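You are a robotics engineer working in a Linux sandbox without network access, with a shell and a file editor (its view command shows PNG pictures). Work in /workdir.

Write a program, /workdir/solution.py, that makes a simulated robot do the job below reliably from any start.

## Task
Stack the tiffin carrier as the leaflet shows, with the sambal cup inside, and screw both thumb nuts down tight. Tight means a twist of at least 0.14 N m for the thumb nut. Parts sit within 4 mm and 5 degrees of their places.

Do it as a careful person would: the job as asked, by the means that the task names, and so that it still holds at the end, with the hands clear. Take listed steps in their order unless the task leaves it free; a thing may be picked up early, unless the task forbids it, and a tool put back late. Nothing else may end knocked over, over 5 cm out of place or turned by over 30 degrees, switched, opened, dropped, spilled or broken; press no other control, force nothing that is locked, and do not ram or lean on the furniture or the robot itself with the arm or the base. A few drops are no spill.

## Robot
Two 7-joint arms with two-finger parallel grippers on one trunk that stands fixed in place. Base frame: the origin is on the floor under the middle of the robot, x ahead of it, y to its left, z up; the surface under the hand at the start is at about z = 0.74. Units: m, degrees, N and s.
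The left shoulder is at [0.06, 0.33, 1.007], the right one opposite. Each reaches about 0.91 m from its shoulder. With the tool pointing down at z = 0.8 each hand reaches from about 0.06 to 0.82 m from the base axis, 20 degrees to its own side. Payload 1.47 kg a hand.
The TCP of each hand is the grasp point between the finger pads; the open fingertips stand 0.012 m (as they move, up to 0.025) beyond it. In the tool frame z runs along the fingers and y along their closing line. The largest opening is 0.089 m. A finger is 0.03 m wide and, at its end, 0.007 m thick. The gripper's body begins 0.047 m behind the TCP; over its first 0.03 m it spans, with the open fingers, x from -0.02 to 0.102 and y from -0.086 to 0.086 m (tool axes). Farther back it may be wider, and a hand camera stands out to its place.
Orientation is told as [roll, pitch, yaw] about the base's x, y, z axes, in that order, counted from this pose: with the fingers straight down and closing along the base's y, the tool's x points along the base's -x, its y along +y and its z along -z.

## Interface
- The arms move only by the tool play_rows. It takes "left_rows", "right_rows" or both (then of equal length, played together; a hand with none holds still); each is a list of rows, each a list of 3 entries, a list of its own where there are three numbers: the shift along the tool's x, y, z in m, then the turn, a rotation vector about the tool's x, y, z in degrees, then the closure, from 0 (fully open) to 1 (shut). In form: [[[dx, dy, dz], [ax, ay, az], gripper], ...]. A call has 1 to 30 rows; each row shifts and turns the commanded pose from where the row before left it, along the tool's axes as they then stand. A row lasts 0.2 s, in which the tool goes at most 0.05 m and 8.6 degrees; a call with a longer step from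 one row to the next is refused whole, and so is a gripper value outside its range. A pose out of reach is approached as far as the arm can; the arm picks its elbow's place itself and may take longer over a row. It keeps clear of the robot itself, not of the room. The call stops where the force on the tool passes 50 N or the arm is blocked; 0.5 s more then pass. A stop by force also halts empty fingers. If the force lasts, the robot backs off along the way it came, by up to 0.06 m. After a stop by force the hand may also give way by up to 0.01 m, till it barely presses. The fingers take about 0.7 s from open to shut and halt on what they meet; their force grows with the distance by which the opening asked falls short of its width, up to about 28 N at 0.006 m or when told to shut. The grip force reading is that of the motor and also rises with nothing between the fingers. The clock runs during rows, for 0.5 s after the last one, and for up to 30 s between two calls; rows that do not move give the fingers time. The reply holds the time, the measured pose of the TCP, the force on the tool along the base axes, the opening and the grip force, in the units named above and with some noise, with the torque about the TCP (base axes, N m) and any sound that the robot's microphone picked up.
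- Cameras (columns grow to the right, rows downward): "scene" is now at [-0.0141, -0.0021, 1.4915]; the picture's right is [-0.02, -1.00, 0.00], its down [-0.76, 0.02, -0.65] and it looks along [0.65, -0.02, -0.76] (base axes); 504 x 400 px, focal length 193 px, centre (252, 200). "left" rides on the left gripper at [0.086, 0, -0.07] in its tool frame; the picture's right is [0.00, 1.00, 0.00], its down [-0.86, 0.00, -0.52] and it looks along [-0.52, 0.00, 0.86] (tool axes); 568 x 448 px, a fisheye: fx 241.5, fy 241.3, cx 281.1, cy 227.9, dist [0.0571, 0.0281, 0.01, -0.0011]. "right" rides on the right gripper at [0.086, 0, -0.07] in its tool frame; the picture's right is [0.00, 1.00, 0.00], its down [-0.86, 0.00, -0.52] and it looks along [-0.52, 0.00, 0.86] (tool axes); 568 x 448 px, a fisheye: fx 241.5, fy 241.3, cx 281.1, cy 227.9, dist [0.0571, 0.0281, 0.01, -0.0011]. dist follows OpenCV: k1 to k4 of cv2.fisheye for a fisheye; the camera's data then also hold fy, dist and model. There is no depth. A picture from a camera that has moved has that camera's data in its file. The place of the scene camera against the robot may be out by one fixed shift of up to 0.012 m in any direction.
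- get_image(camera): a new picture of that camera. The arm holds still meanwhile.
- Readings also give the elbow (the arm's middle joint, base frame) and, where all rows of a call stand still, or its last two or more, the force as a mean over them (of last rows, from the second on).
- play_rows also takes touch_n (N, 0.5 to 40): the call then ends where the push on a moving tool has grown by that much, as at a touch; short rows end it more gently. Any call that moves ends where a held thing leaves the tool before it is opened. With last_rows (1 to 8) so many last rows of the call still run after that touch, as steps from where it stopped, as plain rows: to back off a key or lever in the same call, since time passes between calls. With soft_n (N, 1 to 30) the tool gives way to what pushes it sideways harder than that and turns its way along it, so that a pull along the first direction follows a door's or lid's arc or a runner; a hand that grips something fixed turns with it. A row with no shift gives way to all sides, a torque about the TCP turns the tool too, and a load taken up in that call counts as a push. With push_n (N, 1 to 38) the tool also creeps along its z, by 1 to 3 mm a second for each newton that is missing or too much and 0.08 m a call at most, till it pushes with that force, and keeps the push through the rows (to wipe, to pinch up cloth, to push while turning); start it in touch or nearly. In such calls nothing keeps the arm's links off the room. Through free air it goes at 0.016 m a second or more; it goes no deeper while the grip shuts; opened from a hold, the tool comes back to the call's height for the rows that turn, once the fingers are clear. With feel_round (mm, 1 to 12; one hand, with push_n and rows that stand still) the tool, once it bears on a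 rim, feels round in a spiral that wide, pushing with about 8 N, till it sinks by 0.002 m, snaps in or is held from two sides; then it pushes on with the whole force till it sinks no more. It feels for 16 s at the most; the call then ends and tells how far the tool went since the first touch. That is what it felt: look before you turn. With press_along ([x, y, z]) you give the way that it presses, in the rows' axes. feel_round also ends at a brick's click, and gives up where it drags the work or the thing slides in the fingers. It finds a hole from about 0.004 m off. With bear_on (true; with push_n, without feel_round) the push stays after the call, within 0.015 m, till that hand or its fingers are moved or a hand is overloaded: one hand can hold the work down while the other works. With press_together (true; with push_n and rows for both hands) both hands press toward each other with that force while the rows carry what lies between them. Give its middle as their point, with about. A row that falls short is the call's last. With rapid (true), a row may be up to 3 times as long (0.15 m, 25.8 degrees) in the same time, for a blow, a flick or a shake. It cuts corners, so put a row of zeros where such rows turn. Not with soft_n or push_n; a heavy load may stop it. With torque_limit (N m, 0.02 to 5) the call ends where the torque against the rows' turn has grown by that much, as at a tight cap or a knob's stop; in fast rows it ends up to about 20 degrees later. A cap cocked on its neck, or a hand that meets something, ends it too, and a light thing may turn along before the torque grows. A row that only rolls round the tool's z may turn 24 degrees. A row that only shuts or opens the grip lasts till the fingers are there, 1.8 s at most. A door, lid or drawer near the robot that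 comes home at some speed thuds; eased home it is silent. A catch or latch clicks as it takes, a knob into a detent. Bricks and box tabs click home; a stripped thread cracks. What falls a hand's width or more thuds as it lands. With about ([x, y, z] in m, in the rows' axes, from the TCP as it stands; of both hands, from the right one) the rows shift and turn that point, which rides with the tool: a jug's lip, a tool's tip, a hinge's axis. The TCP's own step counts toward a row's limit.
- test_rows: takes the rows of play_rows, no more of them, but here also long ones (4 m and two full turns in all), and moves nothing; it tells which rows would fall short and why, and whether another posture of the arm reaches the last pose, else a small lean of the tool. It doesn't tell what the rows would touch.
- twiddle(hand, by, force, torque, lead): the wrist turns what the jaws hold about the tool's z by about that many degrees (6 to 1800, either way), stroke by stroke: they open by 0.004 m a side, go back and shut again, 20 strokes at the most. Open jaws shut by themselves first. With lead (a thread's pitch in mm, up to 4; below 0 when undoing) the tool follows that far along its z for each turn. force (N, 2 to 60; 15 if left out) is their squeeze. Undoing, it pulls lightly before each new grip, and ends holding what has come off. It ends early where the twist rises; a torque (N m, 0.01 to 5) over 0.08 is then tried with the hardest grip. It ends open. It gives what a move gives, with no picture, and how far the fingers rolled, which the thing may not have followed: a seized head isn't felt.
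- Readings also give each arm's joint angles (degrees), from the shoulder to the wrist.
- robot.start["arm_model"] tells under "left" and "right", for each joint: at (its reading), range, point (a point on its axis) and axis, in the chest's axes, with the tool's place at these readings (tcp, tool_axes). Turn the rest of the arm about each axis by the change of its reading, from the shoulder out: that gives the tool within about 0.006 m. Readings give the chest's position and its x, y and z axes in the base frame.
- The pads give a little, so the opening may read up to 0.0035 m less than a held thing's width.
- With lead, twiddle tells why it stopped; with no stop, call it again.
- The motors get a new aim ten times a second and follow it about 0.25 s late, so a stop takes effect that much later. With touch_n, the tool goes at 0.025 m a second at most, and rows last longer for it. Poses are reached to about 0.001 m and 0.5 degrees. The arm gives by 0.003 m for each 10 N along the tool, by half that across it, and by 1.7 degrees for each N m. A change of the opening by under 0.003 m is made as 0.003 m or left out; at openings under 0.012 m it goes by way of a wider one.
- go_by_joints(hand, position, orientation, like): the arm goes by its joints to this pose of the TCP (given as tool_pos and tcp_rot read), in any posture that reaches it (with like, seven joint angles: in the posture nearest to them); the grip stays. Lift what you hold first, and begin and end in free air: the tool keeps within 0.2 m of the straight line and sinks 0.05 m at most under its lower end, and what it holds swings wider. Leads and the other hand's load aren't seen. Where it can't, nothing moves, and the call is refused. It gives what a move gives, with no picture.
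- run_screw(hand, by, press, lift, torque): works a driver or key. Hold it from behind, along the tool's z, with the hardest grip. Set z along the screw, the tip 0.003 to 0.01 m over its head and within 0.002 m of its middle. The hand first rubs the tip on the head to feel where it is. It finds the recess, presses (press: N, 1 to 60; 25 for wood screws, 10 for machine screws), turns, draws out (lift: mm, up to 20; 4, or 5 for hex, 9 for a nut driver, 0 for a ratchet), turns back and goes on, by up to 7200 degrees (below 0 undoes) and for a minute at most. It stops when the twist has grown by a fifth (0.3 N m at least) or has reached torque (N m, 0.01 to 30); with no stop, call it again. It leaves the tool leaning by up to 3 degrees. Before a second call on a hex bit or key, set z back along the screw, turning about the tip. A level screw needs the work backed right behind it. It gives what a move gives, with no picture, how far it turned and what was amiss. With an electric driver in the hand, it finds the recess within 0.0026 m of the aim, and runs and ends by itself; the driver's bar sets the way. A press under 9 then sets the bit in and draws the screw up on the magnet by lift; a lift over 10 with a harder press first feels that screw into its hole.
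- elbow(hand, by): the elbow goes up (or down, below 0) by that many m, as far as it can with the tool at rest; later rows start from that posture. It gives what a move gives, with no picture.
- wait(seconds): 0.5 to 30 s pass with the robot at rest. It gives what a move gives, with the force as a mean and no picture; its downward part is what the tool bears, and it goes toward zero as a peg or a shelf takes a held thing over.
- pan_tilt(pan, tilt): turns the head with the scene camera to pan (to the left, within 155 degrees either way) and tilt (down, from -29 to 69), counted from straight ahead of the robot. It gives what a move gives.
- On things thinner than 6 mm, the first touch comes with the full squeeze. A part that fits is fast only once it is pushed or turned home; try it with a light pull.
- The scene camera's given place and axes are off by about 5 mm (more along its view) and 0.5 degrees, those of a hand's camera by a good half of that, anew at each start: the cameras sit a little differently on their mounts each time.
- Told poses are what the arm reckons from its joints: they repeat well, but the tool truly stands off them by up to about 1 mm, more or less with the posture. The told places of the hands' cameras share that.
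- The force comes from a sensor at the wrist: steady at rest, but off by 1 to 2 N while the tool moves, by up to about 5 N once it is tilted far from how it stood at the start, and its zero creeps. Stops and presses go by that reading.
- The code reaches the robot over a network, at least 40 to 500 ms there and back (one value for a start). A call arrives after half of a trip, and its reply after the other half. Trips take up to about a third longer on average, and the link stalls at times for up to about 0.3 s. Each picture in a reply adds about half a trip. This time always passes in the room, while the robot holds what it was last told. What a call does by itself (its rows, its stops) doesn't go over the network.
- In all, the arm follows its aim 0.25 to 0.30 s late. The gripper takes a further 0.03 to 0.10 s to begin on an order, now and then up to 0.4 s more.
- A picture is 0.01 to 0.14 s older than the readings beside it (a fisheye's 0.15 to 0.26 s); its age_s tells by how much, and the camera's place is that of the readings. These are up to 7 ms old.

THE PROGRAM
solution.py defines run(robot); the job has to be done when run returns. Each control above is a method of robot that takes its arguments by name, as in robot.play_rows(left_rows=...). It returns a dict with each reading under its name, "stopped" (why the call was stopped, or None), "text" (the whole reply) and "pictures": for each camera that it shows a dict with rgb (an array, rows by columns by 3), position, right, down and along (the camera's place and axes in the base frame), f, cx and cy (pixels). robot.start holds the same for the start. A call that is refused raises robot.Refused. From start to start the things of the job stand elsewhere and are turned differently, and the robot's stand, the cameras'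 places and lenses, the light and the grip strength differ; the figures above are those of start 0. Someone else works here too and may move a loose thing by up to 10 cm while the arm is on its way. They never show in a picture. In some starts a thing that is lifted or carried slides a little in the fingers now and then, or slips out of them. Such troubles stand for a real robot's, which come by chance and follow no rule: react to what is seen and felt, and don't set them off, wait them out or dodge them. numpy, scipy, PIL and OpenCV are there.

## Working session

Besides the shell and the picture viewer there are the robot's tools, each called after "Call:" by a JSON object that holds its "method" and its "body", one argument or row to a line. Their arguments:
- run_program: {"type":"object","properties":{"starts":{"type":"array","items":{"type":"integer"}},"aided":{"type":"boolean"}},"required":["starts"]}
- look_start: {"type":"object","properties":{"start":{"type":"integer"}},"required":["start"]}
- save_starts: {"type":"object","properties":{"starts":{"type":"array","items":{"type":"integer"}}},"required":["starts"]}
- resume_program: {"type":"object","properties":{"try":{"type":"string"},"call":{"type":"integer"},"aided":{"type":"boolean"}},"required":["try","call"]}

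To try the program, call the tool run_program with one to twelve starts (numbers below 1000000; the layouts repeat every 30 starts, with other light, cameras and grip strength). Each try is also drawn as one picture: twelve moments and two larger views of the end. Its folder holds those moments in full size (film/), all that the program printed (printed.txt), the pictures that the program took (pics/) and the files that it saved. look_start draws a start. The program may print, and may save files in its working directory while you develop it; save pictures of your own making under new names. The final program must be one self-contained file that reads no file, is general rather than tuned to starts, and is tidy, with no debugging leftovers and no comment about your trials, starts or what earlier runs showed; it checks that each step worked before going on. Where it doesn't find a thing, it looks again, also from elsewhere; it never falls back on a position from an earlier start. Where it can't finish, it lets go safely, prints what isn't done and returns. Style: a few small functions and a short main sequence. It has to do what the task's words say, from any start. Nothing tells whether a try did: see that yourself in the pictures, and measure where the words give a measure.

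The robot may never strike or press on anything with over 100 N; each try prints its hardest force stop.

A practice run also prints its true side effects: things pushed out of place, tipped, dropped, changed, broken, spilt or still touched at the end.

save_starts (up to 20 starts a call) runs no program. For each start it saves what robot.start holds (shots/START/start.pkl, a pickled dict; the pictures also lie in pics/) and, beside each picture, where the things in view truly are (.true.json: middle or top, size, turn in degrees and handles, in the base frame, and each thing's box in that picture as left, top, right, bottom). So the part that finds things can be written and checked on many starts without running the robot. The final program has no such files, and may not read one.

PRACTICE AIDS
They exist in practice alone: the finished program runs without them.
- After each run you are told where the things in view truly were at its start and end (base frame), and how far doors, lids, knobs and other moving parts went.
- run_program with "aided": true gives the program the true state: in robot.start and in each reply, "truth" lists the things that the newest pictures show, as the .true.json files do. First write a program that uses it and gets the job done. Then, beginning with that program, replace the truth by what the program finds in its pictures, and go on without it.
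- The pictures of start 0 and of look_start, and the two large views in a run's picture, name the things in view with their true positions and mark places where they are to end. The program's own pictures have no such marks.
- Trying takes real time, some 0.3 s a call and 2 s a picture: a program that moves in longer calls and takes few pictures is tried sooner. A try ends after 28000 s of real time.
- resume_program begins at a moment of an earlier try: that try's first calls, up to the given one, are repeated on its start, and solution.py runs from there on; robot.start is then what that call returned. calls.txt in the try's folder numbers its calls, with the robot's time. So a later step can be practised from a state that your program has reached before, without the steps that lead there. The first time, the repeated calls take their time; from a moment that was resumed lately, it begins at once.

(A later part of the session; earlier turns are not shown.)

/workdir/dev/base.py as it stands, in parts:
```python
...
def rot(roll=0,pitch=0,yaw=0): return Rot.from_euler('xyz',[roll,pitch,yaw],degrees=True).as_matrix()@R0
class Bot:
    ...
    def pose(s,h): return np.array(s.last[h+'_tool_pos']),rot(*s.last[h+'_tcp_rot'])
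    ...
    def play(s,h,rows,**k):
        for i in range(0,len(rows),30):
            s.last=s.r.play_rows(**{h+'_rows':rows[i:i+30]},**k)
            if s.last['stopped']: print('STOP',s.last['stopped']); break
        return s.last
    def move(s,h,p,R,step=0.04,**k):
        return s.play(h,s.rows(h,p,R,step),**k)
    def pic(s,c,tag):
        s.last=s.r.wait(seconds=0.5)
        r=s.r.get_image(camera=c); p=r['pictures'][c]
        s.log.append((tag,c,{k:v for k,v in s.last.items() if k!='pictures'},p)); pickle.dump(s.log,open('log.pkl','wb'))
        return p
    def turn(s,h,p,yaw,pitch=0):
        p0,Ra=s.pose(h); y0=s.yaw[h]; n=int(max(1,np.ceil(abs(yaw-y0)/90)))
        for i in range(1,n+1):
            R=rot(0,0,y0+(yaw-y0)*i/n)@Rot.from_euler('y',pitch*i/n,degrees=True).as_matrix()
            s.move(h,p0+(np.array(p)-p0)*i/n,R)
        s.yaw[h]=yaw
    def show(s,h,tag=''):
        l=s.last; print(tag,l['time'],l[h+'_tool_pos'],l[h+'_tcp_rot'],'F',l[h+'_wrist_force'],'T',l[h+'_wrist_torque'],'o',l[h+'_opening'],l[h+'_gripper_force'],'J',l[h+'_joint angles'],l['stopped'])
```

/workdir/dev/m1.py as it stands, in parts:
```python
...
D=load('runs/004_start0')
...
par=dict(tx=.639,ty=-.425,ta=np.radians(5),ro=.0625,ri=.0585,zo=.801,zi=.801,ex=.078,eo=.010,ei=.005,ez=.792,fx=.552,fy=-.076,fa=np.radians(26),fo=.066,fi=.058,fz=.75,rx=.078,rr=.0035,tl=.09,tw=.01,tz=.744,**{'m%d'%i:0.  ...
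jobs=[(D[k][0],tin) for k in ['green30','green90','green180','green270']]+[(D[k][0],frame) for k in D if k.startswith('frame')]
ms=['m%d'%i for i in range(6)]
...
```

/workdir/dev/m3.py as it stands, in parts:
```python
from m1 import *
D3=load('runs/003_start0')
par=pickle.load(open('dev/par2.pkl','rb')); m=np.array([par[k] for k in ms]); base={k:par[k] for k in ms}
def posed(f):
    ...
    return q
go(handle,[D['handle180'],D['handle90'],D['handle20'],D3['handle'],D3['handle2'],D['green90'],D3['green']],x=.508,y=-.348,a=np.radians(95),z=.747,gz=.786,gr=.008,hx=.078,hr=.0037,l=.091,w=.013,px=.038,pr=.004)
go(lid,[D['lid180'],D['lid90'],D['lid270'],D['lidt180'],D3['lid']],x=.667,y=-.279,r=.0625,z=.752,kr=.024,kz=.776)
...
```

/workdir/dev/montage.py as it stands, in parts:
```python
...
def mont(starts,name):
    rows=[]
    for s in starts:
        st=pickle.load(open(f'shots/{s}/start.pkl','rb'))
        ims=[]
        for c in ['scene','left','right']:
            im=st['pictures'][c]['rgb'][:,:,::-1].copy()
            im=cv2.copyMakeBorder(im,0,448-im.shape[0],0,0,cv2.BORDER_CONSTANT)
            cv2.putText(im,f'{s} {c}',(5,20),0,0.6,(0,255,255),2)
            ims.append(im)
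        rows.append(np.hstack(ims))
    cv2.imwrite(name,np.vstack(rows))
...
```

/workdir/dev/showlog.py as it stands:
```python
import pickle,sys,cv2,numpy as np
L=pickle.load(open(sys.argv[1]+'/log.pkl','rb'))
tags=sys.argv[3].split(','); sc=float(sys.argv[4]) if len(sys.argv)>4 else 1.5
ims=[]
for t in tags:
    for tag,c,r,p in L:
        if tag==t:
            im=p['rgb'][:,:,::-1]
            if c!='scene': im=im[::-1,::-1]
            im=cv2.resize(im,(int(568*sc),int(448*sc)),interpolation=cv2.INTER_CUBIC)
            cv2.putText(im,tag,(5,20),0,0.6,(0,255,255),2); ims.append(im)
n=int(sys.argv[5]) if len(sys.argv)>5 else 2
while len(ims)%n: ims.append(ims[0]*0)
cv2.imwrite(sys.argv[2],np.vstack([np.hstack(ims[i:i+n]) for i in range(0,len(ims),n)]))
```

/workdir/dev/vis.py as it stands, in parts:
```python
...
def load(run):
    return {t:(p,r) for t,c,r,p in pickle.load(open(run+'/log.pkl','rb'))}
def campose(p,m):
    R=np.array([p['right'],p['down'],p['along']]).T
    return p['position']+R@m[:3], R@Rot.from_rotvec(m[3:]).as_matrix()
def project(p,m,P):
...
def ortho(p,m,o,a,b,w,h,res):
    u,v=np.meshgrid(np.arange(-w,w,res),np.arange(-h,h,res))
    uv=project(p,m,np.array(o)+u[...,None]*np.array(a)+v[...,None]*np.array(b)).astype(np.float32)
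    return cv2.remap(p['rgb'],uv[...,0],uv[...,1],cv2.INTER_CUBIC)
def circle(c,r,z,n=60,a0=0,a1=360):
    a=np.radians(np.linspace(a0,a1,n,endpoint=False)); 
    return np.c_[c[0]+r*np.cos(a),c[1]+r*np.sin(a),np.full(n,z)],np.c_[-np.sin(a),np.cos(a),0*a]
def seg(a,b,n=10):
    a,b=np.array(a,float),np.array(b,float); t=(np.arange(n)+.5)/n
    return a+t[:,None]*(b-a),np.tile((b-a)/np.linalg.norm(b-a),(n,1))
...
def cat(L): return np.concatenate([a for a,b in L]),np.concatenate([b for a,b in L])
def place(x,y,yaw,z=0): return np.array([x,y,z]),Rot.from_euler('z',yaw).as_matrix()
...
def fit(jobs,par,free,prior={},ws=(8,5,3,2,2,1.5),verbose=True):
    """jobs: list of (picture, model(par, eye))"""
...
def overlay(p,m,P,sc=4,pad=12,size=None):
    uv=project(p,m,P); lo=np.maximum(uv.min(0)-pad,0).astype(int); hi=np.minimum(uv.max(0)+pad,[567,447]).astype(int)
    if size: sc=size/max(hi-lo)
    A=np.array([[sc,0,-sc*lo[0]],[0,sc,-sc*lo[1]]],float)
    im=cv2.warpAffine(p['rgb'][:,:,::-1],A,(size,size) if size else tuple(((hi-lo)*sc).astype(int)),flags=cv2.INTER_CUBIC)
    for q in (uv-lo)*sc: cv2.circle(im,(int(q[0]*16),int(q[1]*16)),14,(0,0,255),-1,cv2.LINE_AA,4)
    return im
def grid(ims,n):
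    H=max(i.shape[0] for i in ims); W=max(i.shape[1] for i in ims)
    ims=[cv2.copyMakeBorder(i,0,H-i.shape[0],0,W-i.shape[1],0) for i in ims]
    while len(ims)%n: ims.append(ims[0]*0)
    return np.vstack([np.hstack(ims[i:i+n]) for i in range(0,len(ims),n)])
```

View /workdir/view/a.png

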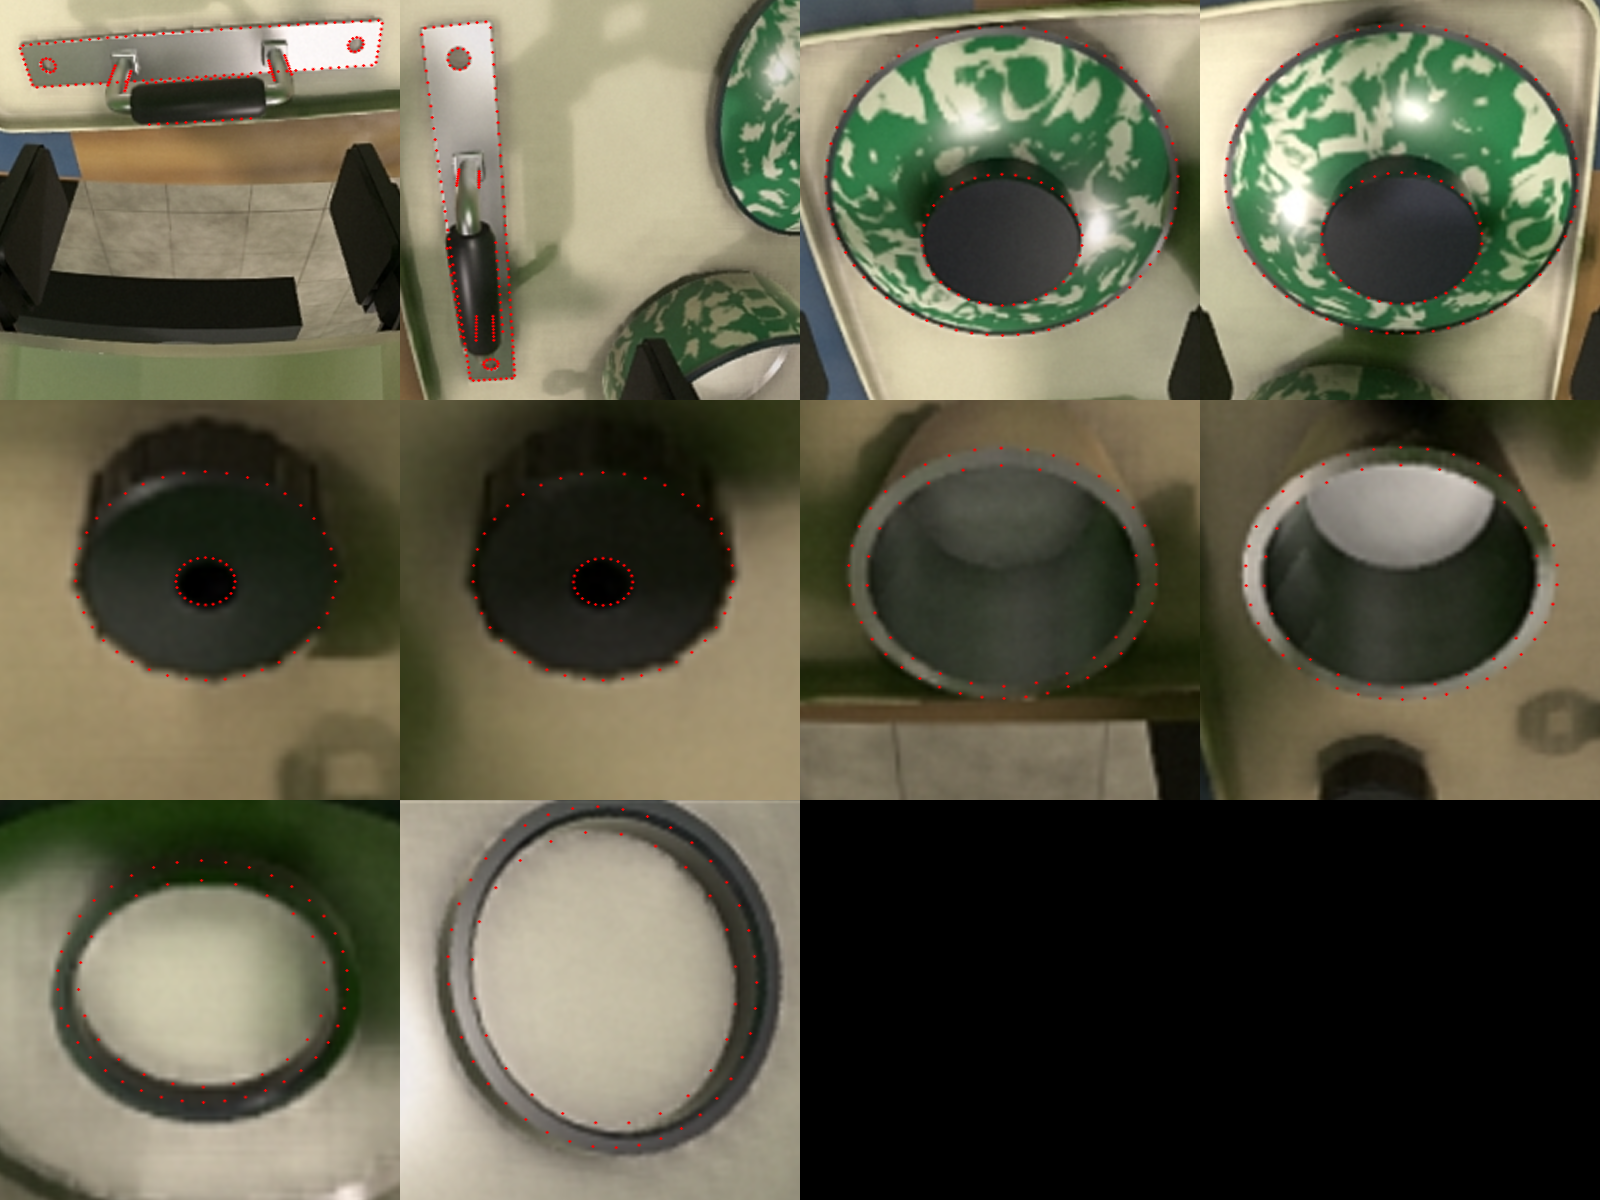

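```bash
cd /workdir; cat > dev/e3.py <<'E'
def run(robot):
    b=Bot(robot); h='right'
    b.turn(h,[0.55,-0.25,1.0],-170)
    def sh(tag):
        l=b.last; a=(l[h+'_tool_pos'],l[h+'_tcp_rot'],l[h+'_wrist_force']); l=robot.wait(seconds=0.5); b.last=l
        print(tag,*a,'|',l[h+'_tool_pos'],l[h+'_tcp_rot'],l[h+'_wrist_force'])
    def row(d,a=(0,0,0),n=1,**k): b.play(h,[[list(d),list(a),0.]]*n,**k)
    sh('start')
    for i in range(2): row((0,0,0)); sh('zero')
    for i in range(5): row((0.0003,0,0)); sh('+x.3')
    for i in range(5): row((-0.0003,0,0)); sh('-x.3')
    for i in range(4): row((0,0.0003,0)); sh('+y.3')
    for i in range(4): row((0,-0.0003,0)); sh('-y.3')
    for i in range(2):
        row((0.04,0,0),n=2); sh('+x80'); row((-0.04,0,0),n=2); sh('-x80')
    for i in range(2):
        row((0,0.04,0),n=2); sh('+y80'); row((0,-0.04,0),n=2); sh('-y80')
    for i in range(4): row((0,0,0.003)); sh('z3')
    for i in range(3): row((0,0,0.003),n=3,touch_n=3); sh('z9 touch')
    row((0,0,-0.021*1)); sh('back'); row((0,0,-0.018)); sh('back')
    for i in range(3): row((0,0,0),(0,0,0.3)); sh('yaw.3')
    for i in range(3): row((0,0,0),(0.3,0,0)); sh('roll.3')
E
cat dev/base.py dev/e3.py > solution.py
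```

```text
(no output)
```

Call:
{"method": "run_program", "body": {
  "starts": [0],
  "aided": true
}}

```text
start 0: the program ran to its end; ended at 127 s after 89 calls; force stops 0; side effects: none; picture: runs/005_start0/film.png
truly, at the start (base frame, m): carrier frame middle [0.552, -0.076, 0.847], turned -154.0 degrees; green tiffin tin middle [0.639, -0.425, 0.773], turned 5.0 degrees; yellow tiffin tin middle [0.594, 0.285, 0.773], turned 2.0 degrees; red tiffin tin middle [0.601, 0.135, 0.773], turned 2.0 degrees; sambal cup middle [0.478, 0.205, 0.761], turned -178.0 degrees; tiffin lid middle [0.666, -0.279, 0.76], turned -176.0 degrees; carrying handle middle [0.507, -0.348, 0.769], turned -85.0 degrees; thumb nut middle [0.464, 0.29, 0.752], turned -178.0 degrees; thumb nut middle [0.471, 0.12, 0.752], turned -178.0 degrees; beige tray middle [0.563, 0.209, 0.747], turned -88.0 degrees; cream tray middle [0.604, -0.36, 0.747], turned -85.0 degrees
truly, at the end (base frame, m): carrier frame middle [0.552, -0.076, 0.847], turned -154.0 degrees; green tiffin tin middle [0.639, -0.425, 0.773], turned 5.0 degrees; yellow tiffin tin middle [0.594, 0.285, 0.773], turned 2.0 degrees; red tiffin tin middle [0.601, 0.135, 0.773], turned 2.0 degrees; sambal cup middle [0.478, 0.205, 0.761], turned -178.0 degrees; tiffin lid middle [0.666, -0.279, 0.76], turned -176.0 degrees; carrying handle middle [0.507, -0.348, 0.769], turned -85.0 degrees; thumb nut middle [0.464, 0.29, 0.752], turned -178.0 degrees; thumb nut middle [0.471, 0.12, 0.752], turned -178.0 degrees; cream tray middle [0.604, -0.36, 0.747], turned -85.0 degrees; beige tray middle [0.563, 0.209, 0.747], turned -88.0 degrees
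70.1] [-0.3, 0.1, 0.2]
+y80 [0.5636, -0.3287, 1.0002] [-0.1, 0.1, -170.0] [-0.1, 0.3, 0.1] | [0.5633, -0.3289, 1.0005] [0.0, 0.1, -170.1] [-0.1, -0.2, 0.1]
-y80 [0.5495, -0.2504, 1.0002] [0.2, 0.1, -170.2] [-0.2, 0.1, 0.1] | [0.5497, -0.2501, 1.0003] [0.0, 0.1, -170.1] [-0.2, -0.1, -0.1]
+y80 [0.5634, -0.3287, 0.9996] [-0.1, 0.0, -170.1] [-0.6, 0.2, -0.3] | [0.5632, -0.329, 0.9999] [0.0, 0.1, -170.1] [-0.1, -0.1, 0.2]
-y80 [0.55, -0.2501, 0.9999] [0.2, 0.1, -170.2] [-0.4, -0.4, -0.1] | [0.5501, -0.2498, 0.9998] [0.0, 0.1, -170.1] [-0.5, -0.1, 0.2]
z3 [0.5504, -0.25, 0.9971] [0.0, 0.1, -170.1] [-0.4, -0.1, -0.1] | [0.5504, -0.25, 0.997] [0.0, 0.1, -170.1] [-0.3, -0.1, 0.1]
z3 [0.5499, -0.2498, 0.9941] [0.0, 0.1, -170.1] [-0.2, -0.2, 0.4] | [0.5501, -0.2499, 0.9941] [0.0, 0.1, -170.1] [-0.1, -0.1, 0.1]
z3 [0.5504, -0.25, 0.9908] [0.0, 0.1, -170.1] [-0.2, -0.2, 0.1] | [0.5504, -0.25, 0.9909] [0.0, 0.1, -170.1] [-0.1, -0.3, 0.2]
z3 [0.5502, -0.25, 0.9884] [0.0, 0.1, -170.1] [0.1, 0.0, 0.2] | [0.5501, -0.25, 0.988] [0.0, 0.1, -170.1] [-0.2, -0.1, 0.1]
z9 touch [0.5502, -0.25, 0.979] [0.0, 0.1, -170.1] [0.2, 0.0, 0.3] | [0.5501, -0.2501, 0.979] [0.0, 0.1, -170.1] [-0.1, 0.1, 0.0]
z9 touch [0.5503, -0.25, 0.9695] [0.0, 0.0, -170.1] [0.0, -0.4, 0.3] | [0.5504, -0.25, 0.9699] [0.0, 0.1, -170.1] [-0.1, -0.2, 0.4]
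z9 touch [0.5498, -0.25, 0.9613] [0.0, 0.1, -170.1] [-0.1, -0.1, 0.1] | [0.5497, -0.25, 0.9614] [0.0, 0.1, -170.1] [0.0, 0.0, -0.3]
back [0.5496, -0.2503, 0.9814] [0.0, 0.1, -170.1] [0.3, -0.1, -0.4] | [0.5499, -0.25, 0.9819] [0.0, 0.1, -170.1] [0.0, 0.0, 0.2]
back [0.55, -0.2503, 1.0005] [0.0, 0.1, -170.1] [-0.2, 0.3, 0.1] | [0.55, -0.2503, 1.0005] [0.0, 0.1, -170.1] [0.0, -0.1, -0.1]
yaw.3 [0.55, -0.2503, 1.0005] [0.0, 0.1, -170.6] [-0.2, 0.1, -0.2] | [0.55, -0.2503, 1.0005] [0.0, 0.1, -170.6] [-0.2, 0.1, 0.0]
yaw.3 [0.55, -0.2503, 1.0005] [0.0, 0.1, -170.6] [-0.1, 0.1, -0.1] | [0.55, -0.2503, 1.0005] [0.0, 0.1, -170.6] [0.0, 0.0, -0.3]
yaw.3 [0.55, -0.2503, 1.0005] [0.0, 0.1, -171.1] [0.0, -0.1, -0.2] | [0.55, -0.2503, 1.0005] [0.0, 0.1, -171.1] [0.0, -0.2, -0.1]
roll.3 [0.5499, -0.2502, 1.0004] [-0.5, 0.1, -171.1] [0.2, 0.0, 0.0] | [0.55, -0.2504, 1.0005] [-0.5, 0.2, -171.1] [-0.1, -0.1, -0.2]
roll.3 [0.55, -0.2504, 1.0005] [-0.5, 0.2, -171.1] [-0.1, 0.1, -0.1] | [0.55, -0.2504, 1.0005] [-0.5, 0.2, -171.1] [0.0, 0.0, -0.1]
roll.3 [0.55, -0.2506, 1.0004] [-1.0, 0.2, -171.1] [-0.1, 0.0, 0.2] | [0.55, -0.2505, 1.0005] [-1.0, 0.3, -171.1] [-0.1, -0.1, 0.0]
```

```bash
cd /workdir; cat $(ls -d runs/* | tail -1)/printed.txt | tr -d ','
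```

```text
start [0.5501 -0.2499 1.0005] [0.0 0.1 -170.3] [0.2 0.0 -0.1] | [0.5499 -0.2498 1.0003] [0.0 0.1 -170.1] [0.1 0.1 0.0]
zero [0.5499 -0.2498 1.0003] [0.0 0.1 -170.1] [0.2 0.0 0.0] | [0.5499 -0.2498 1.0003] [0.0 0.1 -170.1] [0.1 0.0 0.2]
zero [0.5499 -0.2498 1.0003] [0.0 0.1 -170.1] [0.1 0.1 0.1] | [0.5499 -0.2498 1.0003] [0.0 0.1 -170.1] [0.0 0.0 0.1]
+x.3 [0.5499 -0.2498 1.0003] [0.0 0.1 -170.1] [0.1 0.1 0.0] | [0.5499 -0.2498 1.0003] [0.0 0.1 -170.1] [-0.1 -0.1 0.1]
+x.3 [0.5509 -0.2498 1.0004] [0.0 0.1 -170.1] [0.1 -0.1 0.0] | [0.5508 -0.2498 1.0003] [0.0 0.1 -170.1] [0.1 -0.1 0.2]
+x.3 [0.5508 -0.2498 1.0003] [0.0 0.1 -170.1] [-0.1 0.0 0.0] | [0.5508 -0.2498 1.0003] [0.0 0.1 -170.1] [0.0 0.1 0.1]
+x.3 [0.5508 -0.2498 1.0003] [0.0 0.1 -170.1] [-0.1 -0.1 0.0] | [0.5508 -0.2498 1.0003] [0.0 0.1 -170.1] [-0.2 -0.1 0.0]
+x.3 [0.5518 -0.2497 1.0005] [0.0 0.1 -170.1] [-0.2 -0.1 0.1] | [0.5518 -0.2496 1.0004] [0.0 0.1 -170.1] [-0.2 0.0 0.0]
-x.3 [0.5509 -0.2498 1.0002] [0.0 0.1 -170.1] [-0.1 0.2 0.2] | [0.5514 -0.2499 1.0002] [0.0 0.1 -170.1] [-0.1 0.3 0.1]
-x.3 [0.5514 -0.2499 1.0001] [0.0 0.1 -170.1] [-0.4 0.0 0.1] | [0.5514 -0.2499 1.0002] [0.0 0.1 -170.1] [-0.3 0.2 0.1]
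-x.3 [0.5504 -0.2498 1.0001] [0.0 0.1 -170.1] [-0.1 0.3 0.1] | [0.5504 -0.2498 1.0002] [0.0 0.1 -170.1] [-0.2 0.2 0.0]
-x.3 [0.5504 -0.2498 1.0001] [0.0 0.1 -170.1] [-0.1 0.1 0.1] | [0.5504 -0.2498 1.0002] [0.0 0.1 -170.1] [-0.2 0.2 0.0]
-x.3 [0.5504 -0.2498 1.0002] [0.0 0.1 -170.1] [0.0 0.2 0.1] | [0.5504 -0.2498 1.0002] [0.0 0.1 -170.1] [-0.1 0.1 0.1]
+y.3 [0.5504 -0.2498 1.0001] [0.0 0.1 -170.1] [-0.2 0.3 0.0] | [0.5504 -0.2499 1.0002] [0.0 0.1 -170.1] [-0.1 0.1 0.2]
+y.3 [0.5503 -0.251 1.0002] [0.0 0.1 -170.1] [-0.1 0.2 0.2] | [0.5503 -0.2508 1.0002] [0.0 0.1 -170.1] [-0.2 0.3 0.3]
+y.3 [0.5503 -0.2508 1.0003] [0.0 0.1 -170.1] [0.0 0.1 0.2] | [0.5503 -0.2508 1.0003] [0.0 0.1 -170.1] [-0.2 0.2 0.3]
+y.3 [0.5503 -0.2508 1.0003] [0.0 0.1 -170.1] [-0.2 0.2 0.4] | [0.5503 -0.2508 1.0003] [0.0 0.1 -170.1] [-0.1 0.3 0.3]
-y.3 [0.5503 -0.2508 1.0002] [0.0 0.1 -170.1] [-0.1 0.2 0.2] | [0.5503 -0.2508 1.0003] [0.0 0.1 -170.1] [-0.3 0.3 0.3]
-y.3 [0.5503 -0.2508 1.0002] [0.0 0.1 -170.1] [-0.1 0.1 0.3] | [0.5503 -0.2508 1.0003] [0.0 0.1 -170.1] [-0.2 0.1 0.3]
-y.3 [0.5503 -0.2508 1.0002] [0.0 0.1 -170.1] [-0.2 0.3 0.2] | [0.5503 -0.2508 1.0002] [0.0 0.1 -170.1] [-0.3 0.2 0.3]
-y.3 [0.5501 -0.2496 1.0004] [0.0 0.1 -170.1] [-0.3 0.2 0.1] | [0.5501 -0.2497 1.0004] [0.0 0.1 -170.1] [-0.2 0.1 0.4]
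+x80 [0.629 -0.2364 1.0007] [0.0 0.0 -170.1] [-0.4 -0.1 1.1] | [0.6286 -0.2366 1.0002] [0.0 0.1 -170.1] [-0.3 0.0 0.1]
-x80 [0.5493 -0.2497 1.0001] [0.0 0.2 -170.1] [0.0 0.1 0.6] | [0.5497 -0.2497 0.9998] [0.0 0.1 -170.1] [-0.2 0.1 0.1]
+x80 [0.6291 -0.2364 1.0015] [0.0 0.0 -170.2] [0.6 -0.1 0.6] | [0.6286 -0.2363 1.0005] [0.0 0.1 -170.1] [-0.1 0.0 0.0]
-x80 [0.5494 -0.2498 1.0] [0.0 0.2 -170.1] [-0.2 0.0 0.4] | [0.5498 -0.2498 0.9996] [0.0 0.1 -170.1] [-0.3 0.1 0.2]
+y80 [0.5636 -0.3287 1.0002] [-0.1 0.1 -170.0] [-0.1 0.3 0.1] | [0.5633 -0.3289 1.0005] [0.0 0.1 -170.1] [-0.1 -0.2 0.1]
-y80 [0.5495 -0.2504 1.0002] [0.2 0.1 -170.2] [-0.2 0.1 0.1] | [0.5497 -0.2501 1.0003] [0.0 0.1 -170.1] [-0.2 -0.1 -0.1]
+y80 [0.5634 -0.3287 0.9996] [-0.1 0.0 -170.1] [-0.6 0.2 -0.3] | [0.5632 -0.329 0.9999] [0.0 0.1 -170.1] [-0.1 -0.1 0.2]
-y80 [0.55 -0.2501 0.9999] [0.2 0.1 -170.2] [-0.4 -0.4 -0.1] | [0.5501 -0.2498 0.9998] [0.0 0.1 -170.1] [-0.5 -0.1 0.2]
z3 [0.5504 -0.25 0.9971] [0.0 0.1 -170.1] [-0.4 -0.1 -0.1] | [0.5504 -0.25 0.997] [0.0 0.1 -170.1] [-0.3 -0.1 0.1]
z3 [0.5499 -0.2498 0.9941] [0.0 0.1 -170.1] [-0.2 -0.2 0.4] | [0.5501 -0.2499 0.9941] [0.0 0.1 -170.1] [-0.1 -0.1 0.1]
z3 [0.5504 -0.25 0.9908] [0.0 0.1 -170.1] [-0.2 -0.2 0.1] | [0.5504 -0.25 0.9909] [0.0 0.1 -170.1] [-0.1 -0.3 0.2]
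z3 [0.5502 -0.25 0.9884] [0.0 0.1 -170.1] [0.1 0.0 0.2] | [0.5501 -0.25 0.988] [0.0 0.1 -170.1] [-0.2 -0.1 0.1]
z9 touch [0.5502 -0.25 0.979] [0.0 0.1 -170.1] [0.2 0.0 0.3] | [0.5501 -0.2501 0.979] [0.0 0.1 -170.1] [-0.1 0.1 0.0]
z9 touch [0.5503 -0.25 0.9695] [0.0 0.0 -170.1] [0.0 -0.4 0.3] | [0.5504 -0.25 0.9699] [0.0 0.1 -170.1] [-0.1 -0.2 0.4]
z9 touch [0.5498 -0.25 0.9613] [0.0 0.1 -170.1] [-0.1 -0.1 0.1] | [0.5497 -0.25 0.9614] [0.0 0.1 -170.1] [0.0 0.0 -0.3]
back [0.5496 -0.2503 0.9814] [0.0 0.1 -170.1] [0.3 -0.1 -0.4] | [0.5499 -0.25 0.9819] [0.0 0.1 -170.1] [0.0 0.0 0.2]
back [0.55 -0.2503 1.0005] [0.0 0.1 -170.1] [-0.2 0.3 0.1] | [0.55 -0.2503 1.0005] [0.0 0.1 -170.1] [0.0 -0.1 -0.1]
yaw.3 [0.55 -0.2503 1.0005] [0.0 0.1 -170.6] [-0.2 0.1 -0.2] | [0.55 -0.2503 1.0005] [0.0 0.1 -170.6] [-0.2 0.1 0.0]
yaw.3 [0.55 -0.2503 1.0005] [0.0 0.1 -170.6] [-0.1 0.1 -0.1] | [0.55 -0.2503 1.0005] [0.0 0.1 -170.6] [0.0 0.0 -0.3]
yaw.3 [0.55 -0.2503 1.0005] [0.0 0.1 -171.1] [0.0 -0.1 -0.2] | [0.55 -0.2503 1.0005] [0.0 0.1 -171.1] [0.0 -0.2 -0.1]
roll.3 [0.5499 -0.2502 1.0004] [-0.5 0.1 -171.1] [0.2 0.0 0.0] | [0.55 -0.2504 1.0005] [-0.5 0.2 -171.1] [-0.1 -0.1 -0.2]
roll.3 [0.55 -0.2504 1.0005] [-0.5 0.2 -171.1] [-0.1 0.1 -0.1] | [0.55 -0.2504 1.0005] [-0.5 0.2 -171.1] [0.0 0.0 -0.1]
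roll.3 [0.55 -0.2506 1.0004] [-1.0 0.2 -171.1] [-0.1 0.0 0.2] | [0.55 -0.2505 1.0005] [-1.0 0.3 -171.1] [-0.1 -0.1 0.0]
```

```bash
cd /workdir; cat >> dev/base.py <<'E'
    def close(s,h,g):
        s.grip[h]=g; s.play(h,[[[0,0,0],[0,0,0],g]])
    def fine(s,h,p,R,**k):
        s.move(h,p,R,**k); s.last=s.r.wait(seconds=0.5)
        p0,Ra=s.pose(h); d=np.round(np.array(p)-p0,3); rv=np.round(Rot.from_matrix(R@Ra.T).as_rotvec(degrees=True)*2)/2
        if abs(d).max()>0 or abs(rv).max()>0:
            s.move(h,p0+d,Rot.from_rotvec(rv,degrees=True).as_matrix()@Ra); s.last=s.r.wait(seconds=0.5)
def u(a): return np.array([np.cos(np.radians(a)),np.sin(np.radians(a)),0])
def W(w): return 1-w/0.0887
E
cat > dev/e4.py <<'E'
def run(robot):
    b=Bot(robot); h='right'
    b.turn('left',[0.35,0.35,1.08],90)
    F=np.array([0.553,-0.0764,0]); fa=25.7; Z=np.array([0,0,1.])
    rod=F-0.078*u(fa)
    b.turn(h,rod+Z*1.0,fa-90); b.close(h,W(0.04))
    b.fine(h,rod+Z*0.92,rot(0,0,fa-90)); b.show(h,'at rod')
    b.close(h,1); b.pic(h,'rod'); b.show(h,'closed')
    b.move(h,rod+Z*0.935,rot(0,0,fa-90)); b.pic(h,'rodup'); b.show(h,'up')
    G=np.array([0.50,-0.075,0]); ga=90
    for t in (0.33,0.66,1):
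        a=fa+(ga-fa)*t; c=F+(G-F)*t; b.move(h,c-0.078*u(a)+Z*0.935,rot(0,0,a-90))
    b.pic(h,'rodmoved'); b.show(h,'moved')
    b.move(h,G-0.078*u(ga)+Z*0.915,rot(0,0,ga-90),touch_n=3); b.show(h,'down'); print(b.last['text'][:300])
    b.close(h,W(0.04)); b.show(h,'open'); b.yaw[h]=0
    b.move(h,G-0.078*u(ga)+Z*1.0,rot(0,0,ga-90)); b.close(h,0)
    b.turn(h,G+Z*1.0,-180); b.pic(h,'frame1')
    b.turn(h,G+Z*1.0,-90); b.pic(h,'frame2')
    T=np.array([0.6398,-0.426,0]); ta=4.7
    g=T+0.0605*u(ta+90)
    b.turn(h,g+Z*1.0,ta-180); b.close(h,W(0.03))
    R=rot(0,0,ta-180)
    b.fine(h,g+Z*0.84,R); b.pic(h,'over')
    b.move(h,g+Z*0.797,R,touch_n=4); b.pic(h,'at'); b.show(h,'at tin')
    b.close(h,1); b.pic(h,'closed'); b.show(h,'closed')
    b.move(h,g+Z*0.83,R); b.pic(h,'lift'); b.show(h,'lift')
    b.move(h,g+Z*1.01,R); b.pic(h,'high'); b.show(h,'high')
    b.turn(h,G+[-0.0605,-0.12,1.01],-90); b.pic(h,'near'); b.show(h,'near')
    b.turn(h,G+[-0.0605,0,1.01],-90); b.pic(h,'above'); b.show(h,'above')
    b.fine(h,G+[-0.0605,0,0.972],rot(0,0,-90)); b.pic(h,'above2'); b.show(h,'above2')
    b.turn('left',[0.42,0.12,1.0],30); b.pic('left','watch'); b.pic('scene','scene')
E
cat dev/base.py dev/e4.py > solution.py
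```

```text
(no output)
```

Call:
{"method": "run_program", "body": {
  "starts": [0],
  "aided": true
}}

```text
start 0: the program ran to its end; ended at 99 s after 62 calls; force stops 0; side effects: tiffin green is still touched; picture: runs/006_start0/film.png
truly, at the start (base frame, m): carrier frame middle [0.552, -0.076, 0.847], turned -154.0 degrees; green tiffin tin middle [0.639, -0.425, 0.773], turned 5.0 degrees; yellow tiffin tin middle [0.594, 0.285, 0.773], turned 2.0 degrees; red tiffin tin middle [0.601, 0.135, 0.773], turned 2.0 degrees; sambal cup middle [0.478, 0.205, 0.761], turned -178.0 degrees; tiffin lid middle [0.666, -0.279, 0.76], turned -176.0 degrees; carrying handle middle [0.507, -0.348, 0.769], turned -85.0 degrees; thumb nut middle [0.464, 0.29, 0.752], turned -178.0 degrees; thumb nut middle [0.471, 0.12, 0.752], turned -178.0 degrees; beige tray middle [0.563, 0.209, 0.747], turned -88.0 degrees; cream tray middle [0.604, -0.36, 0.747], turned -85.0 degrees
truly, at the end (base frame, m): carrier frame middle [0.501, -0.077, 0.847], turned -91.0 degrees; green tiffin tin middle [0.499, -0.076, 0.947], turned 91.0 degrees; yellow tiffin tin middle [0.594, 0.285, 0.773], turned 2.0 degrees; red tiffin tin middle [0.601, 0.135, 0.773], turned 2.0 degrees; sambal cup middle [0.478, 0.205, 0.761], turned -178.0 degrees; tiffin lid middle [0.666, -0.279, 0.76], turned -176.0 degrees; carrying handle middle [0.507, -0.348, 0.769], turned -85.0 degrees; thumb nut middle [0.464, 0.29, 0.752], turned -178.0 degrees; thumb nut middle [0.471, 0.12, 0.752], turned -178.0 degrees; beige tray middle [0.563, 0.209, 0.747], turned -88.0 degrees; cream tray middle [0.604, -0.36, 0.747], turned -85.0 degrees
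truly, parts that move: hall door lever turns from 0 (shut) to 40 (open) degrees: -0 at the start, -0 to -0 on the way, -0 at the end
0.3, -64.3] F [-1.0, -0.2, 0.1] T [-0.03, 0.02, 0.01] o 0.0081 27.5 J [22.4, 4.1, 5.3, 120.2, -0.8, 55.6, -87.5] None
up 20.1 [0.4829, -0.11, 0.9344] [-0.3, -0.1, -64.3] F [-0.1, 0.1, -4.7] T [-0.17, 0.3, 0.0] o 0.0081 28.1 J [22.3, 3.5, 5.3, 118.3, -0.4, 58.5, -87.9] None
moved 27.6 [0.4999, -0.1527, 0.9347] [0.1, 0.3, -0.1] F [-0.3, 0.2, -4.9] T [-0.39, -0.04, 0.0] o 0.0081 27.8 J [18.2, 2.9, 3.7, 119.0, 0.0, 58.3, -158.0] None
STOP stopped in row 1 (right hand): the force on the tool changed by as much as was asked; the commanded pose now lies on the row's line, as far along as the tool got
down 30.2 [0.4999, -0.1532, 0.9215] [0.1, 0.4, -0.1] F [0.0, 0.0, -4.7] T [-0.34, 0.01, 0.01] o 0.0081 27.9 J [18.1, 3.9, 3.8, 120.1, 0.0, 56.3, -158.1] stopped in row 1 (right hand): the force on the tool changed by as much as was asked; the commanded pose now lies on the row's line, as far along as the tool got
time: 30.2
left_tool_pos: [0.3497, 0.3502, 1.0801]
left_tcp_rot: [-0.2, 0.1, 90.1]
left_wrist_force: [0.0, 0.0, 0.0]
left_wrist_torque: [-0.02, 0.01, 0.0]
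left_opening: 0.0887
left_gripper_force: 0.1
left_joint angles: [12.2, -37.8, -11.1, 130.7, -6.7, 86.4, -86.1]
left_elbow: [-0.0729, 0.369, 1.27]
open 31.8 [0.5001, -0.1529, 0.9217] [0.0, 0.3, 0.0] F [-0.4, -0.1, 0.0] T [0.02, -0.06, 0.0] o 0.0403 0.1 J [18.2, 3.9, 3.8, 120.1, -0.2, 56.3, -157.9] None
at tin 64.4 [0.6352, -0.3662, 0.7971] [0.1, 0.2, -175.3] F [-0.3, 0.0, 0.2] T [0.0, -0.05, 0.0] o 0.0296 0.0 J [4.8, 32.5, -9.5, 102.1, 7.0, 45.8, -12.8] None
closed 68.3 [0.6351, -0.3662, 0.797] [0.1, 0.2, -175.3] F [-0.5, 0.0, 0.2] T [-0.02, -0.01, -0.04] o 0.0064 27.7 J [4.8, 32.5, -9.5, 102.1, 6.9, 45.8, -12.7] None
lift 71.7 [0.6353, -0.3655, 0.83] [-0.1, -0.3, -175.3] F [-0.1, -0.2, -1.6] T [0.12, -0.01, 0.0] o 0.0064 27.8 J [5.0, 29.6, -9.8, 100.5, 6.3, 50.8, -12.3] None
high 76.1 [0.6346, -0.3656, 1.0098] [-0.1, -0.1, -175.4] F [0.0, 0.0, -1.5] T [0.11, 0.0, 0.0] o 0.0064 28.0 J [4.8, 20.1, -10.5, 84.1, 3.8, 76.1, -10.6] None
near 81.5 [0.4395, -0.195, 1.0094] [0.0, -0.4, -90.3] F [-0.2, 0.1, -1.5] T [0.0, 0.06, 0.0] o 0.0064 28.5 J [17.3, -14.2, 2.2, 124.7, 0.2, 69.6, -70.3] None
above 85.6 [0.4392, -0.0747, 1.0106] [0.3, 0.5, -89.6] F [-0.4, -0.3, -1.3] T [0.05, 0.04, -0.01] o 0.0064 27.5 J [22.9, -4.3, 10.6, 114.5, 1.1, 69.2, -57.3] None
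above2 90.5 [0.4396, -0.0754, 0.9718] [-0.2, -0.2, -90.1] F [-0.4, 0.0, -1.4] T [0.01, 0.03, 0.0] o 0.0064 27.8 J [22.9, -2.3, 10.8, 118.7, 0.5, 63.9, -56.5] None
```

```bash
cd /workdir; python3 dev/showlog.py runs/006_start0 view/a.png over,closed,near,above,above2,watch 1.0 3
```

```text
(no output)
```

View /workdir/view/a.png

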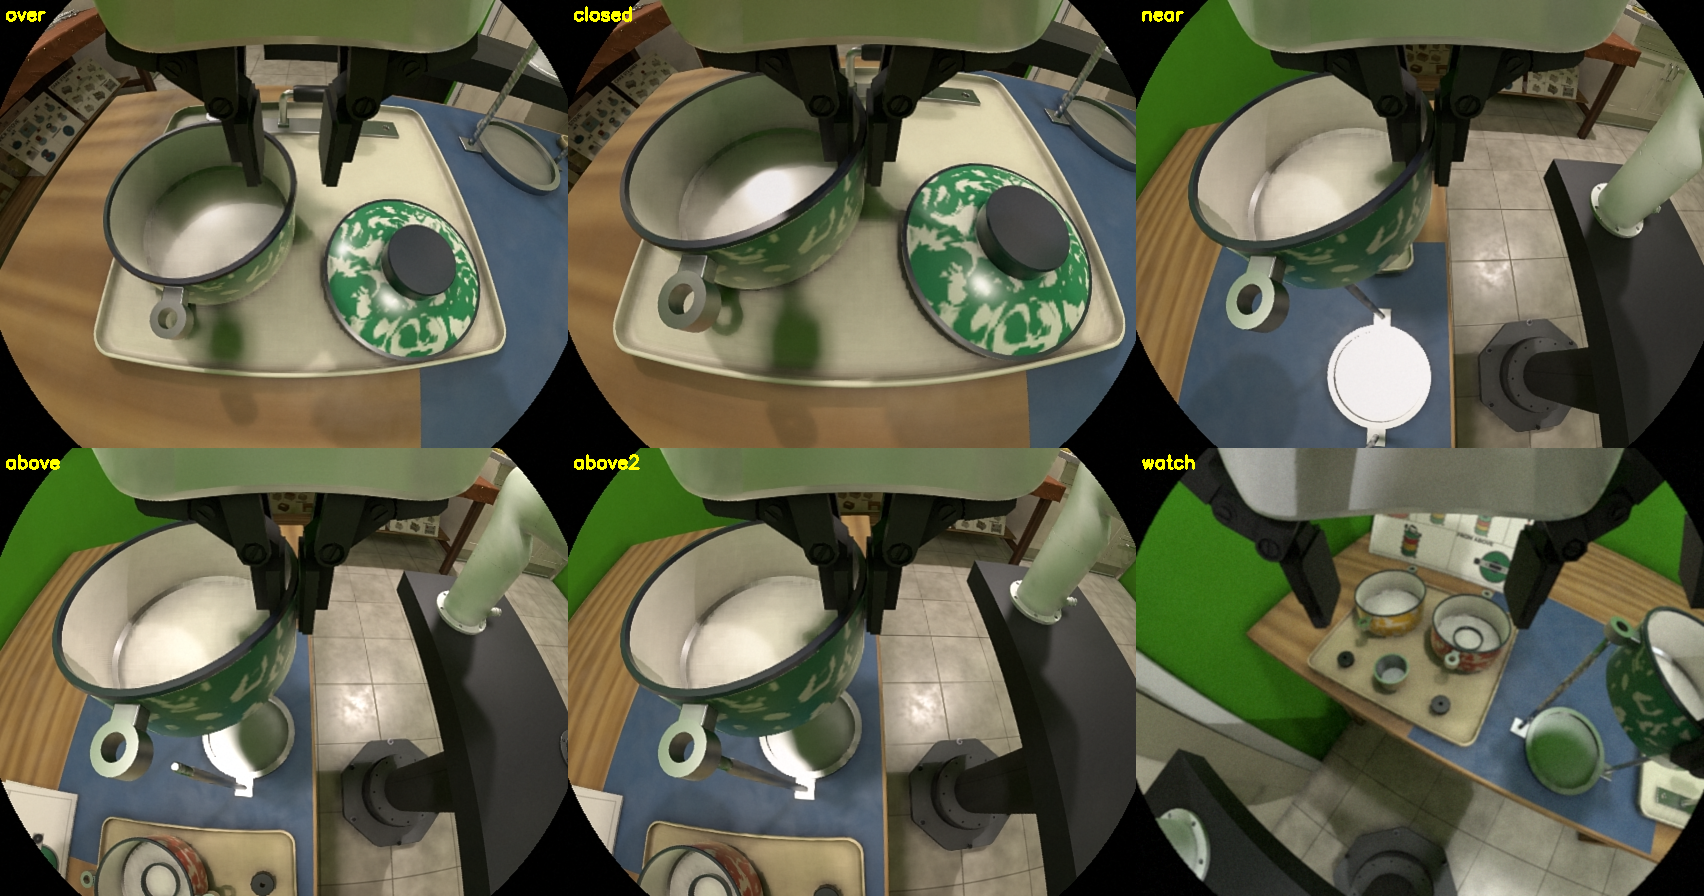

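View /workdir/runs/006_start0/film.png

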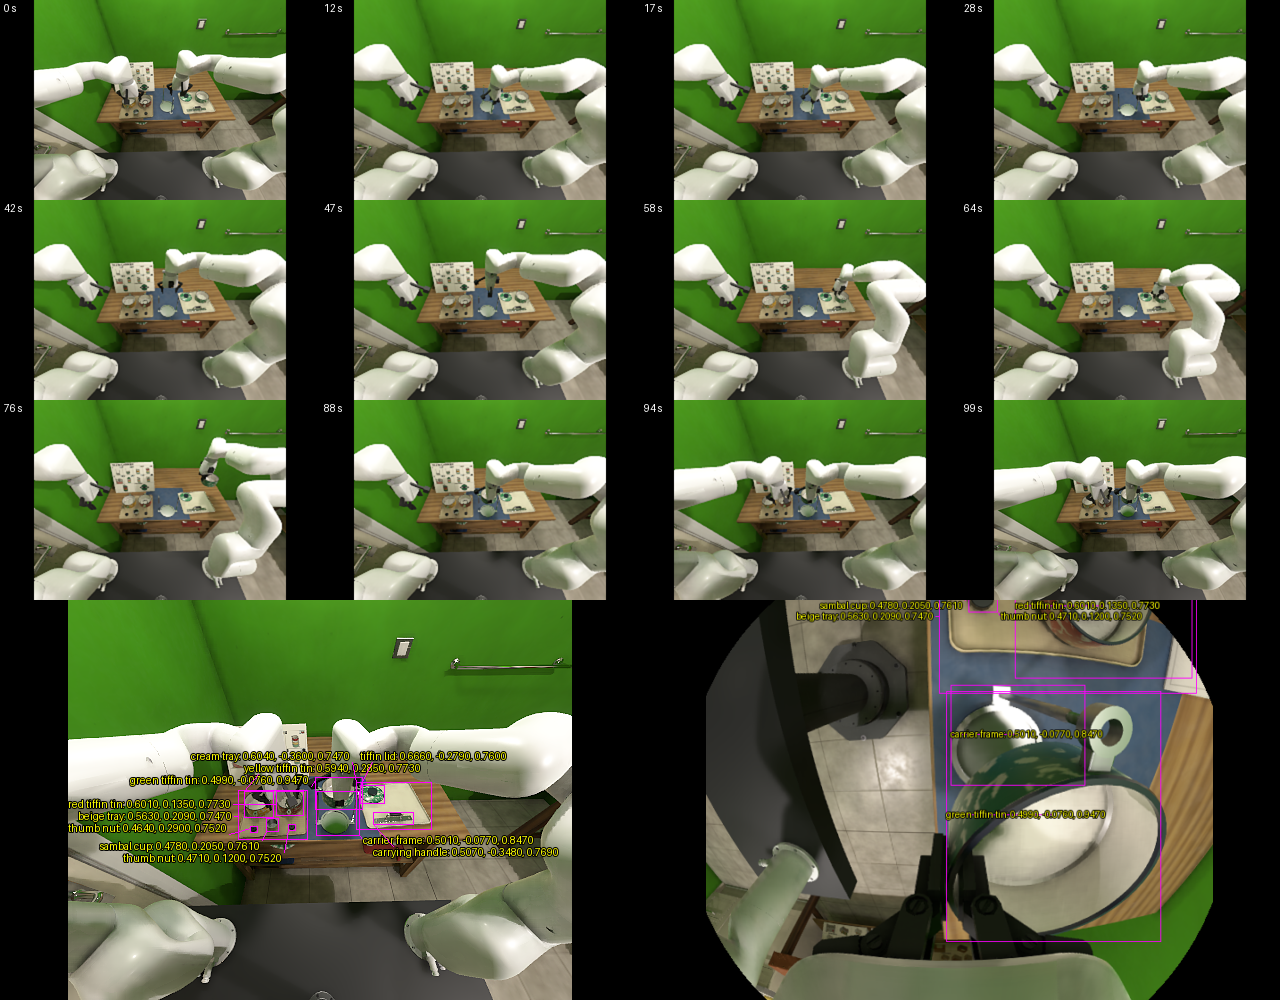

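```bash
cd /workdir; cat > dev/m4.py <<'E'
from m1 import *
from base import rot
D3=load('runs/003_start0'); D6=load('runs/006_start0')
par=pickle.load(open('dev/par2.pkl','rb')); m=np.array([par[k] for k in ms]); base={k:par[k] for k in ms}
def sel(PT,c,e,near):
    P,T=PT; d=P[:,:2]-c; f=((e[:2]-P[:,:2])*d).sum(1)/np.linalg.norm(d,axis=1)/np.linalg.norm(e-P,axis=1)
    return P,T
def band(c,r,ztop,zlow,e,inner,n=60):
    P,T=circle(c,r,ztop,n); f=((e[:2]-P[:,:2])*(P[:,:2]-c)).sum(1)>0
    P[f!=inner,2]=zlow; return P,T
def tin2(q,eye):
    t,R=place(q['tx'],q['ty'],q['ta']); e=(eye-t)@R; o=np.zeros(2)
    L=[band(o,q['ro'],q['zt'],q['zo'],e,False,90),band(o,q['ri'],q['zt'],q['zi'],e,True,90)]
    s=np.sign(e[0])
    L+=[circle((s*q['ex'],0),q['eo'],q['ez'],24,*((-140,140) if s>0 else (40,320))),circle((s*q['ex'],0),q['ei'],q['ez'],16)]
    L+=[seg((s*.063,k*q['nw'],q['ez']),(s*.069,k*q['nw'],q['ez']),4) for k in (1,-1)]
    P,T=cat(L); return P@R.T+t,T@R.T
q=dict(base,tx=par['tx'],ty=par['ty'],ta=par['ta'],ro=.0625,ri=.0585,zt=.802,zo=.799,zi=.799,ex=.078,eo=.01,ei=.005,ez=.798,nw=.005)
jobs=[(D[k][0],tin2) for k in ['green30','green90','green180','green270','handle180','lid180']]+[(D6[k][0],tin2) for k in ('over','at')]
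q=fit(jobs,q,[k for k in q if k not in ms],ws=(3,3,2,2,1.5,1.5))
ims=[]
def side(p,c,w,h,res=1.5e-4,a=None):
    eye=campose(p,m)[0]; d=np.array(c)-eye
    if a is None: a=np.cross(d,[0,0,1]); a/=np.linalg.norm(a)
    im=ortho(p,m,c,a,(0,0,-1),w,h,res)[:,:,::-1].copy()
    for z in np.arange(np.ceil((c[2]-h)*200)/200,c[2]+h,.005):
        y=int((c[2]+h-z)/res); cv2.line(im,(0,y),(12,y),(0,0,255)); cv2.putText(im,'%d'%round(z*1000),(13,y+4),0,.35,(0,0,255))
    for x in np.arange(-np.floor(w*200)/200,w,.005):
        u=int((x+w)/res); cv2.line(im,(u,0),(u,12 if abs(x)>1e-6 else 30),(0,0,255))
    return im
ims.append(side(D3['handle2'][0],[q['tx'],q['ty'],.775],.075,.04,2.5e-4))
ims.append(side(D3['handle2'][0],[.6666,-.2794,.765],.07,.03,2.5e-4))
ims.append(side(D['nut0'][0],[.602-.078,.134-.003,.785],.03,.03,2e-4))
ims.append(side(D['nut0'][0],[.4785,.2047,.762],.04,.04,2.5e-4))
ims.append(side(D3['handle2'][0],[.508,-.3485,.77],.06,.035,2.5e-4,a=np.array([np.cos(1.655),np.sin(1.655),0])))
ims.append(overlay(jobs[-1][0],m,tin2(q,campose(jobs[-1][0],m)[0])[0],size=420))
cv2.imwrite('view/a.png',grid(ims,3))
ims=[]
for s in range(30):
    st=pickle.load(open(f'shots/{s}/start.pkl','rb')); p=st['pictures']['scene']
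    R=np.array([p['right'],p['down'],p['along']]).T
    y,x=np.meshgrid(np.arange(.7,-.6,-.004),np.arange(1.25,.35,-.004)); Q=(np.stack([x,y,0*x+.74],-1)-p['position'])@R
    im=cv2.remap(p['rgb'][:,:,::-1],(Q[...,0]/Q[...,2]*p['f']+p['cx']).astype('f'),(Q[...,1]/Q[...,2]*p['f']+p['cy']).astype('f'),cv2.INTER_CUBIC)
    cv2.putText(im,str(s),(3,15),0,.5,(0,255,255),2); ims.append(im)
cv2.imwrite('view/b.png',grid(ims,5))
E
python3 dev/m4.py
```

```text
n 1622 med 0.246 tx=639.76(0.01) ty=-426.02(0.01) ta=82.16(0.20) ro=62.42(0.02) ri=58.94(0.01) zt=802.25(0.02) zo=800.03(0.06) zi=799.65(0.02) ex=77.96(0.02) eo=9.78(0.02) ei=5.17(0.02) ez=797.75(0.02) nw=5.28(0.03)
```

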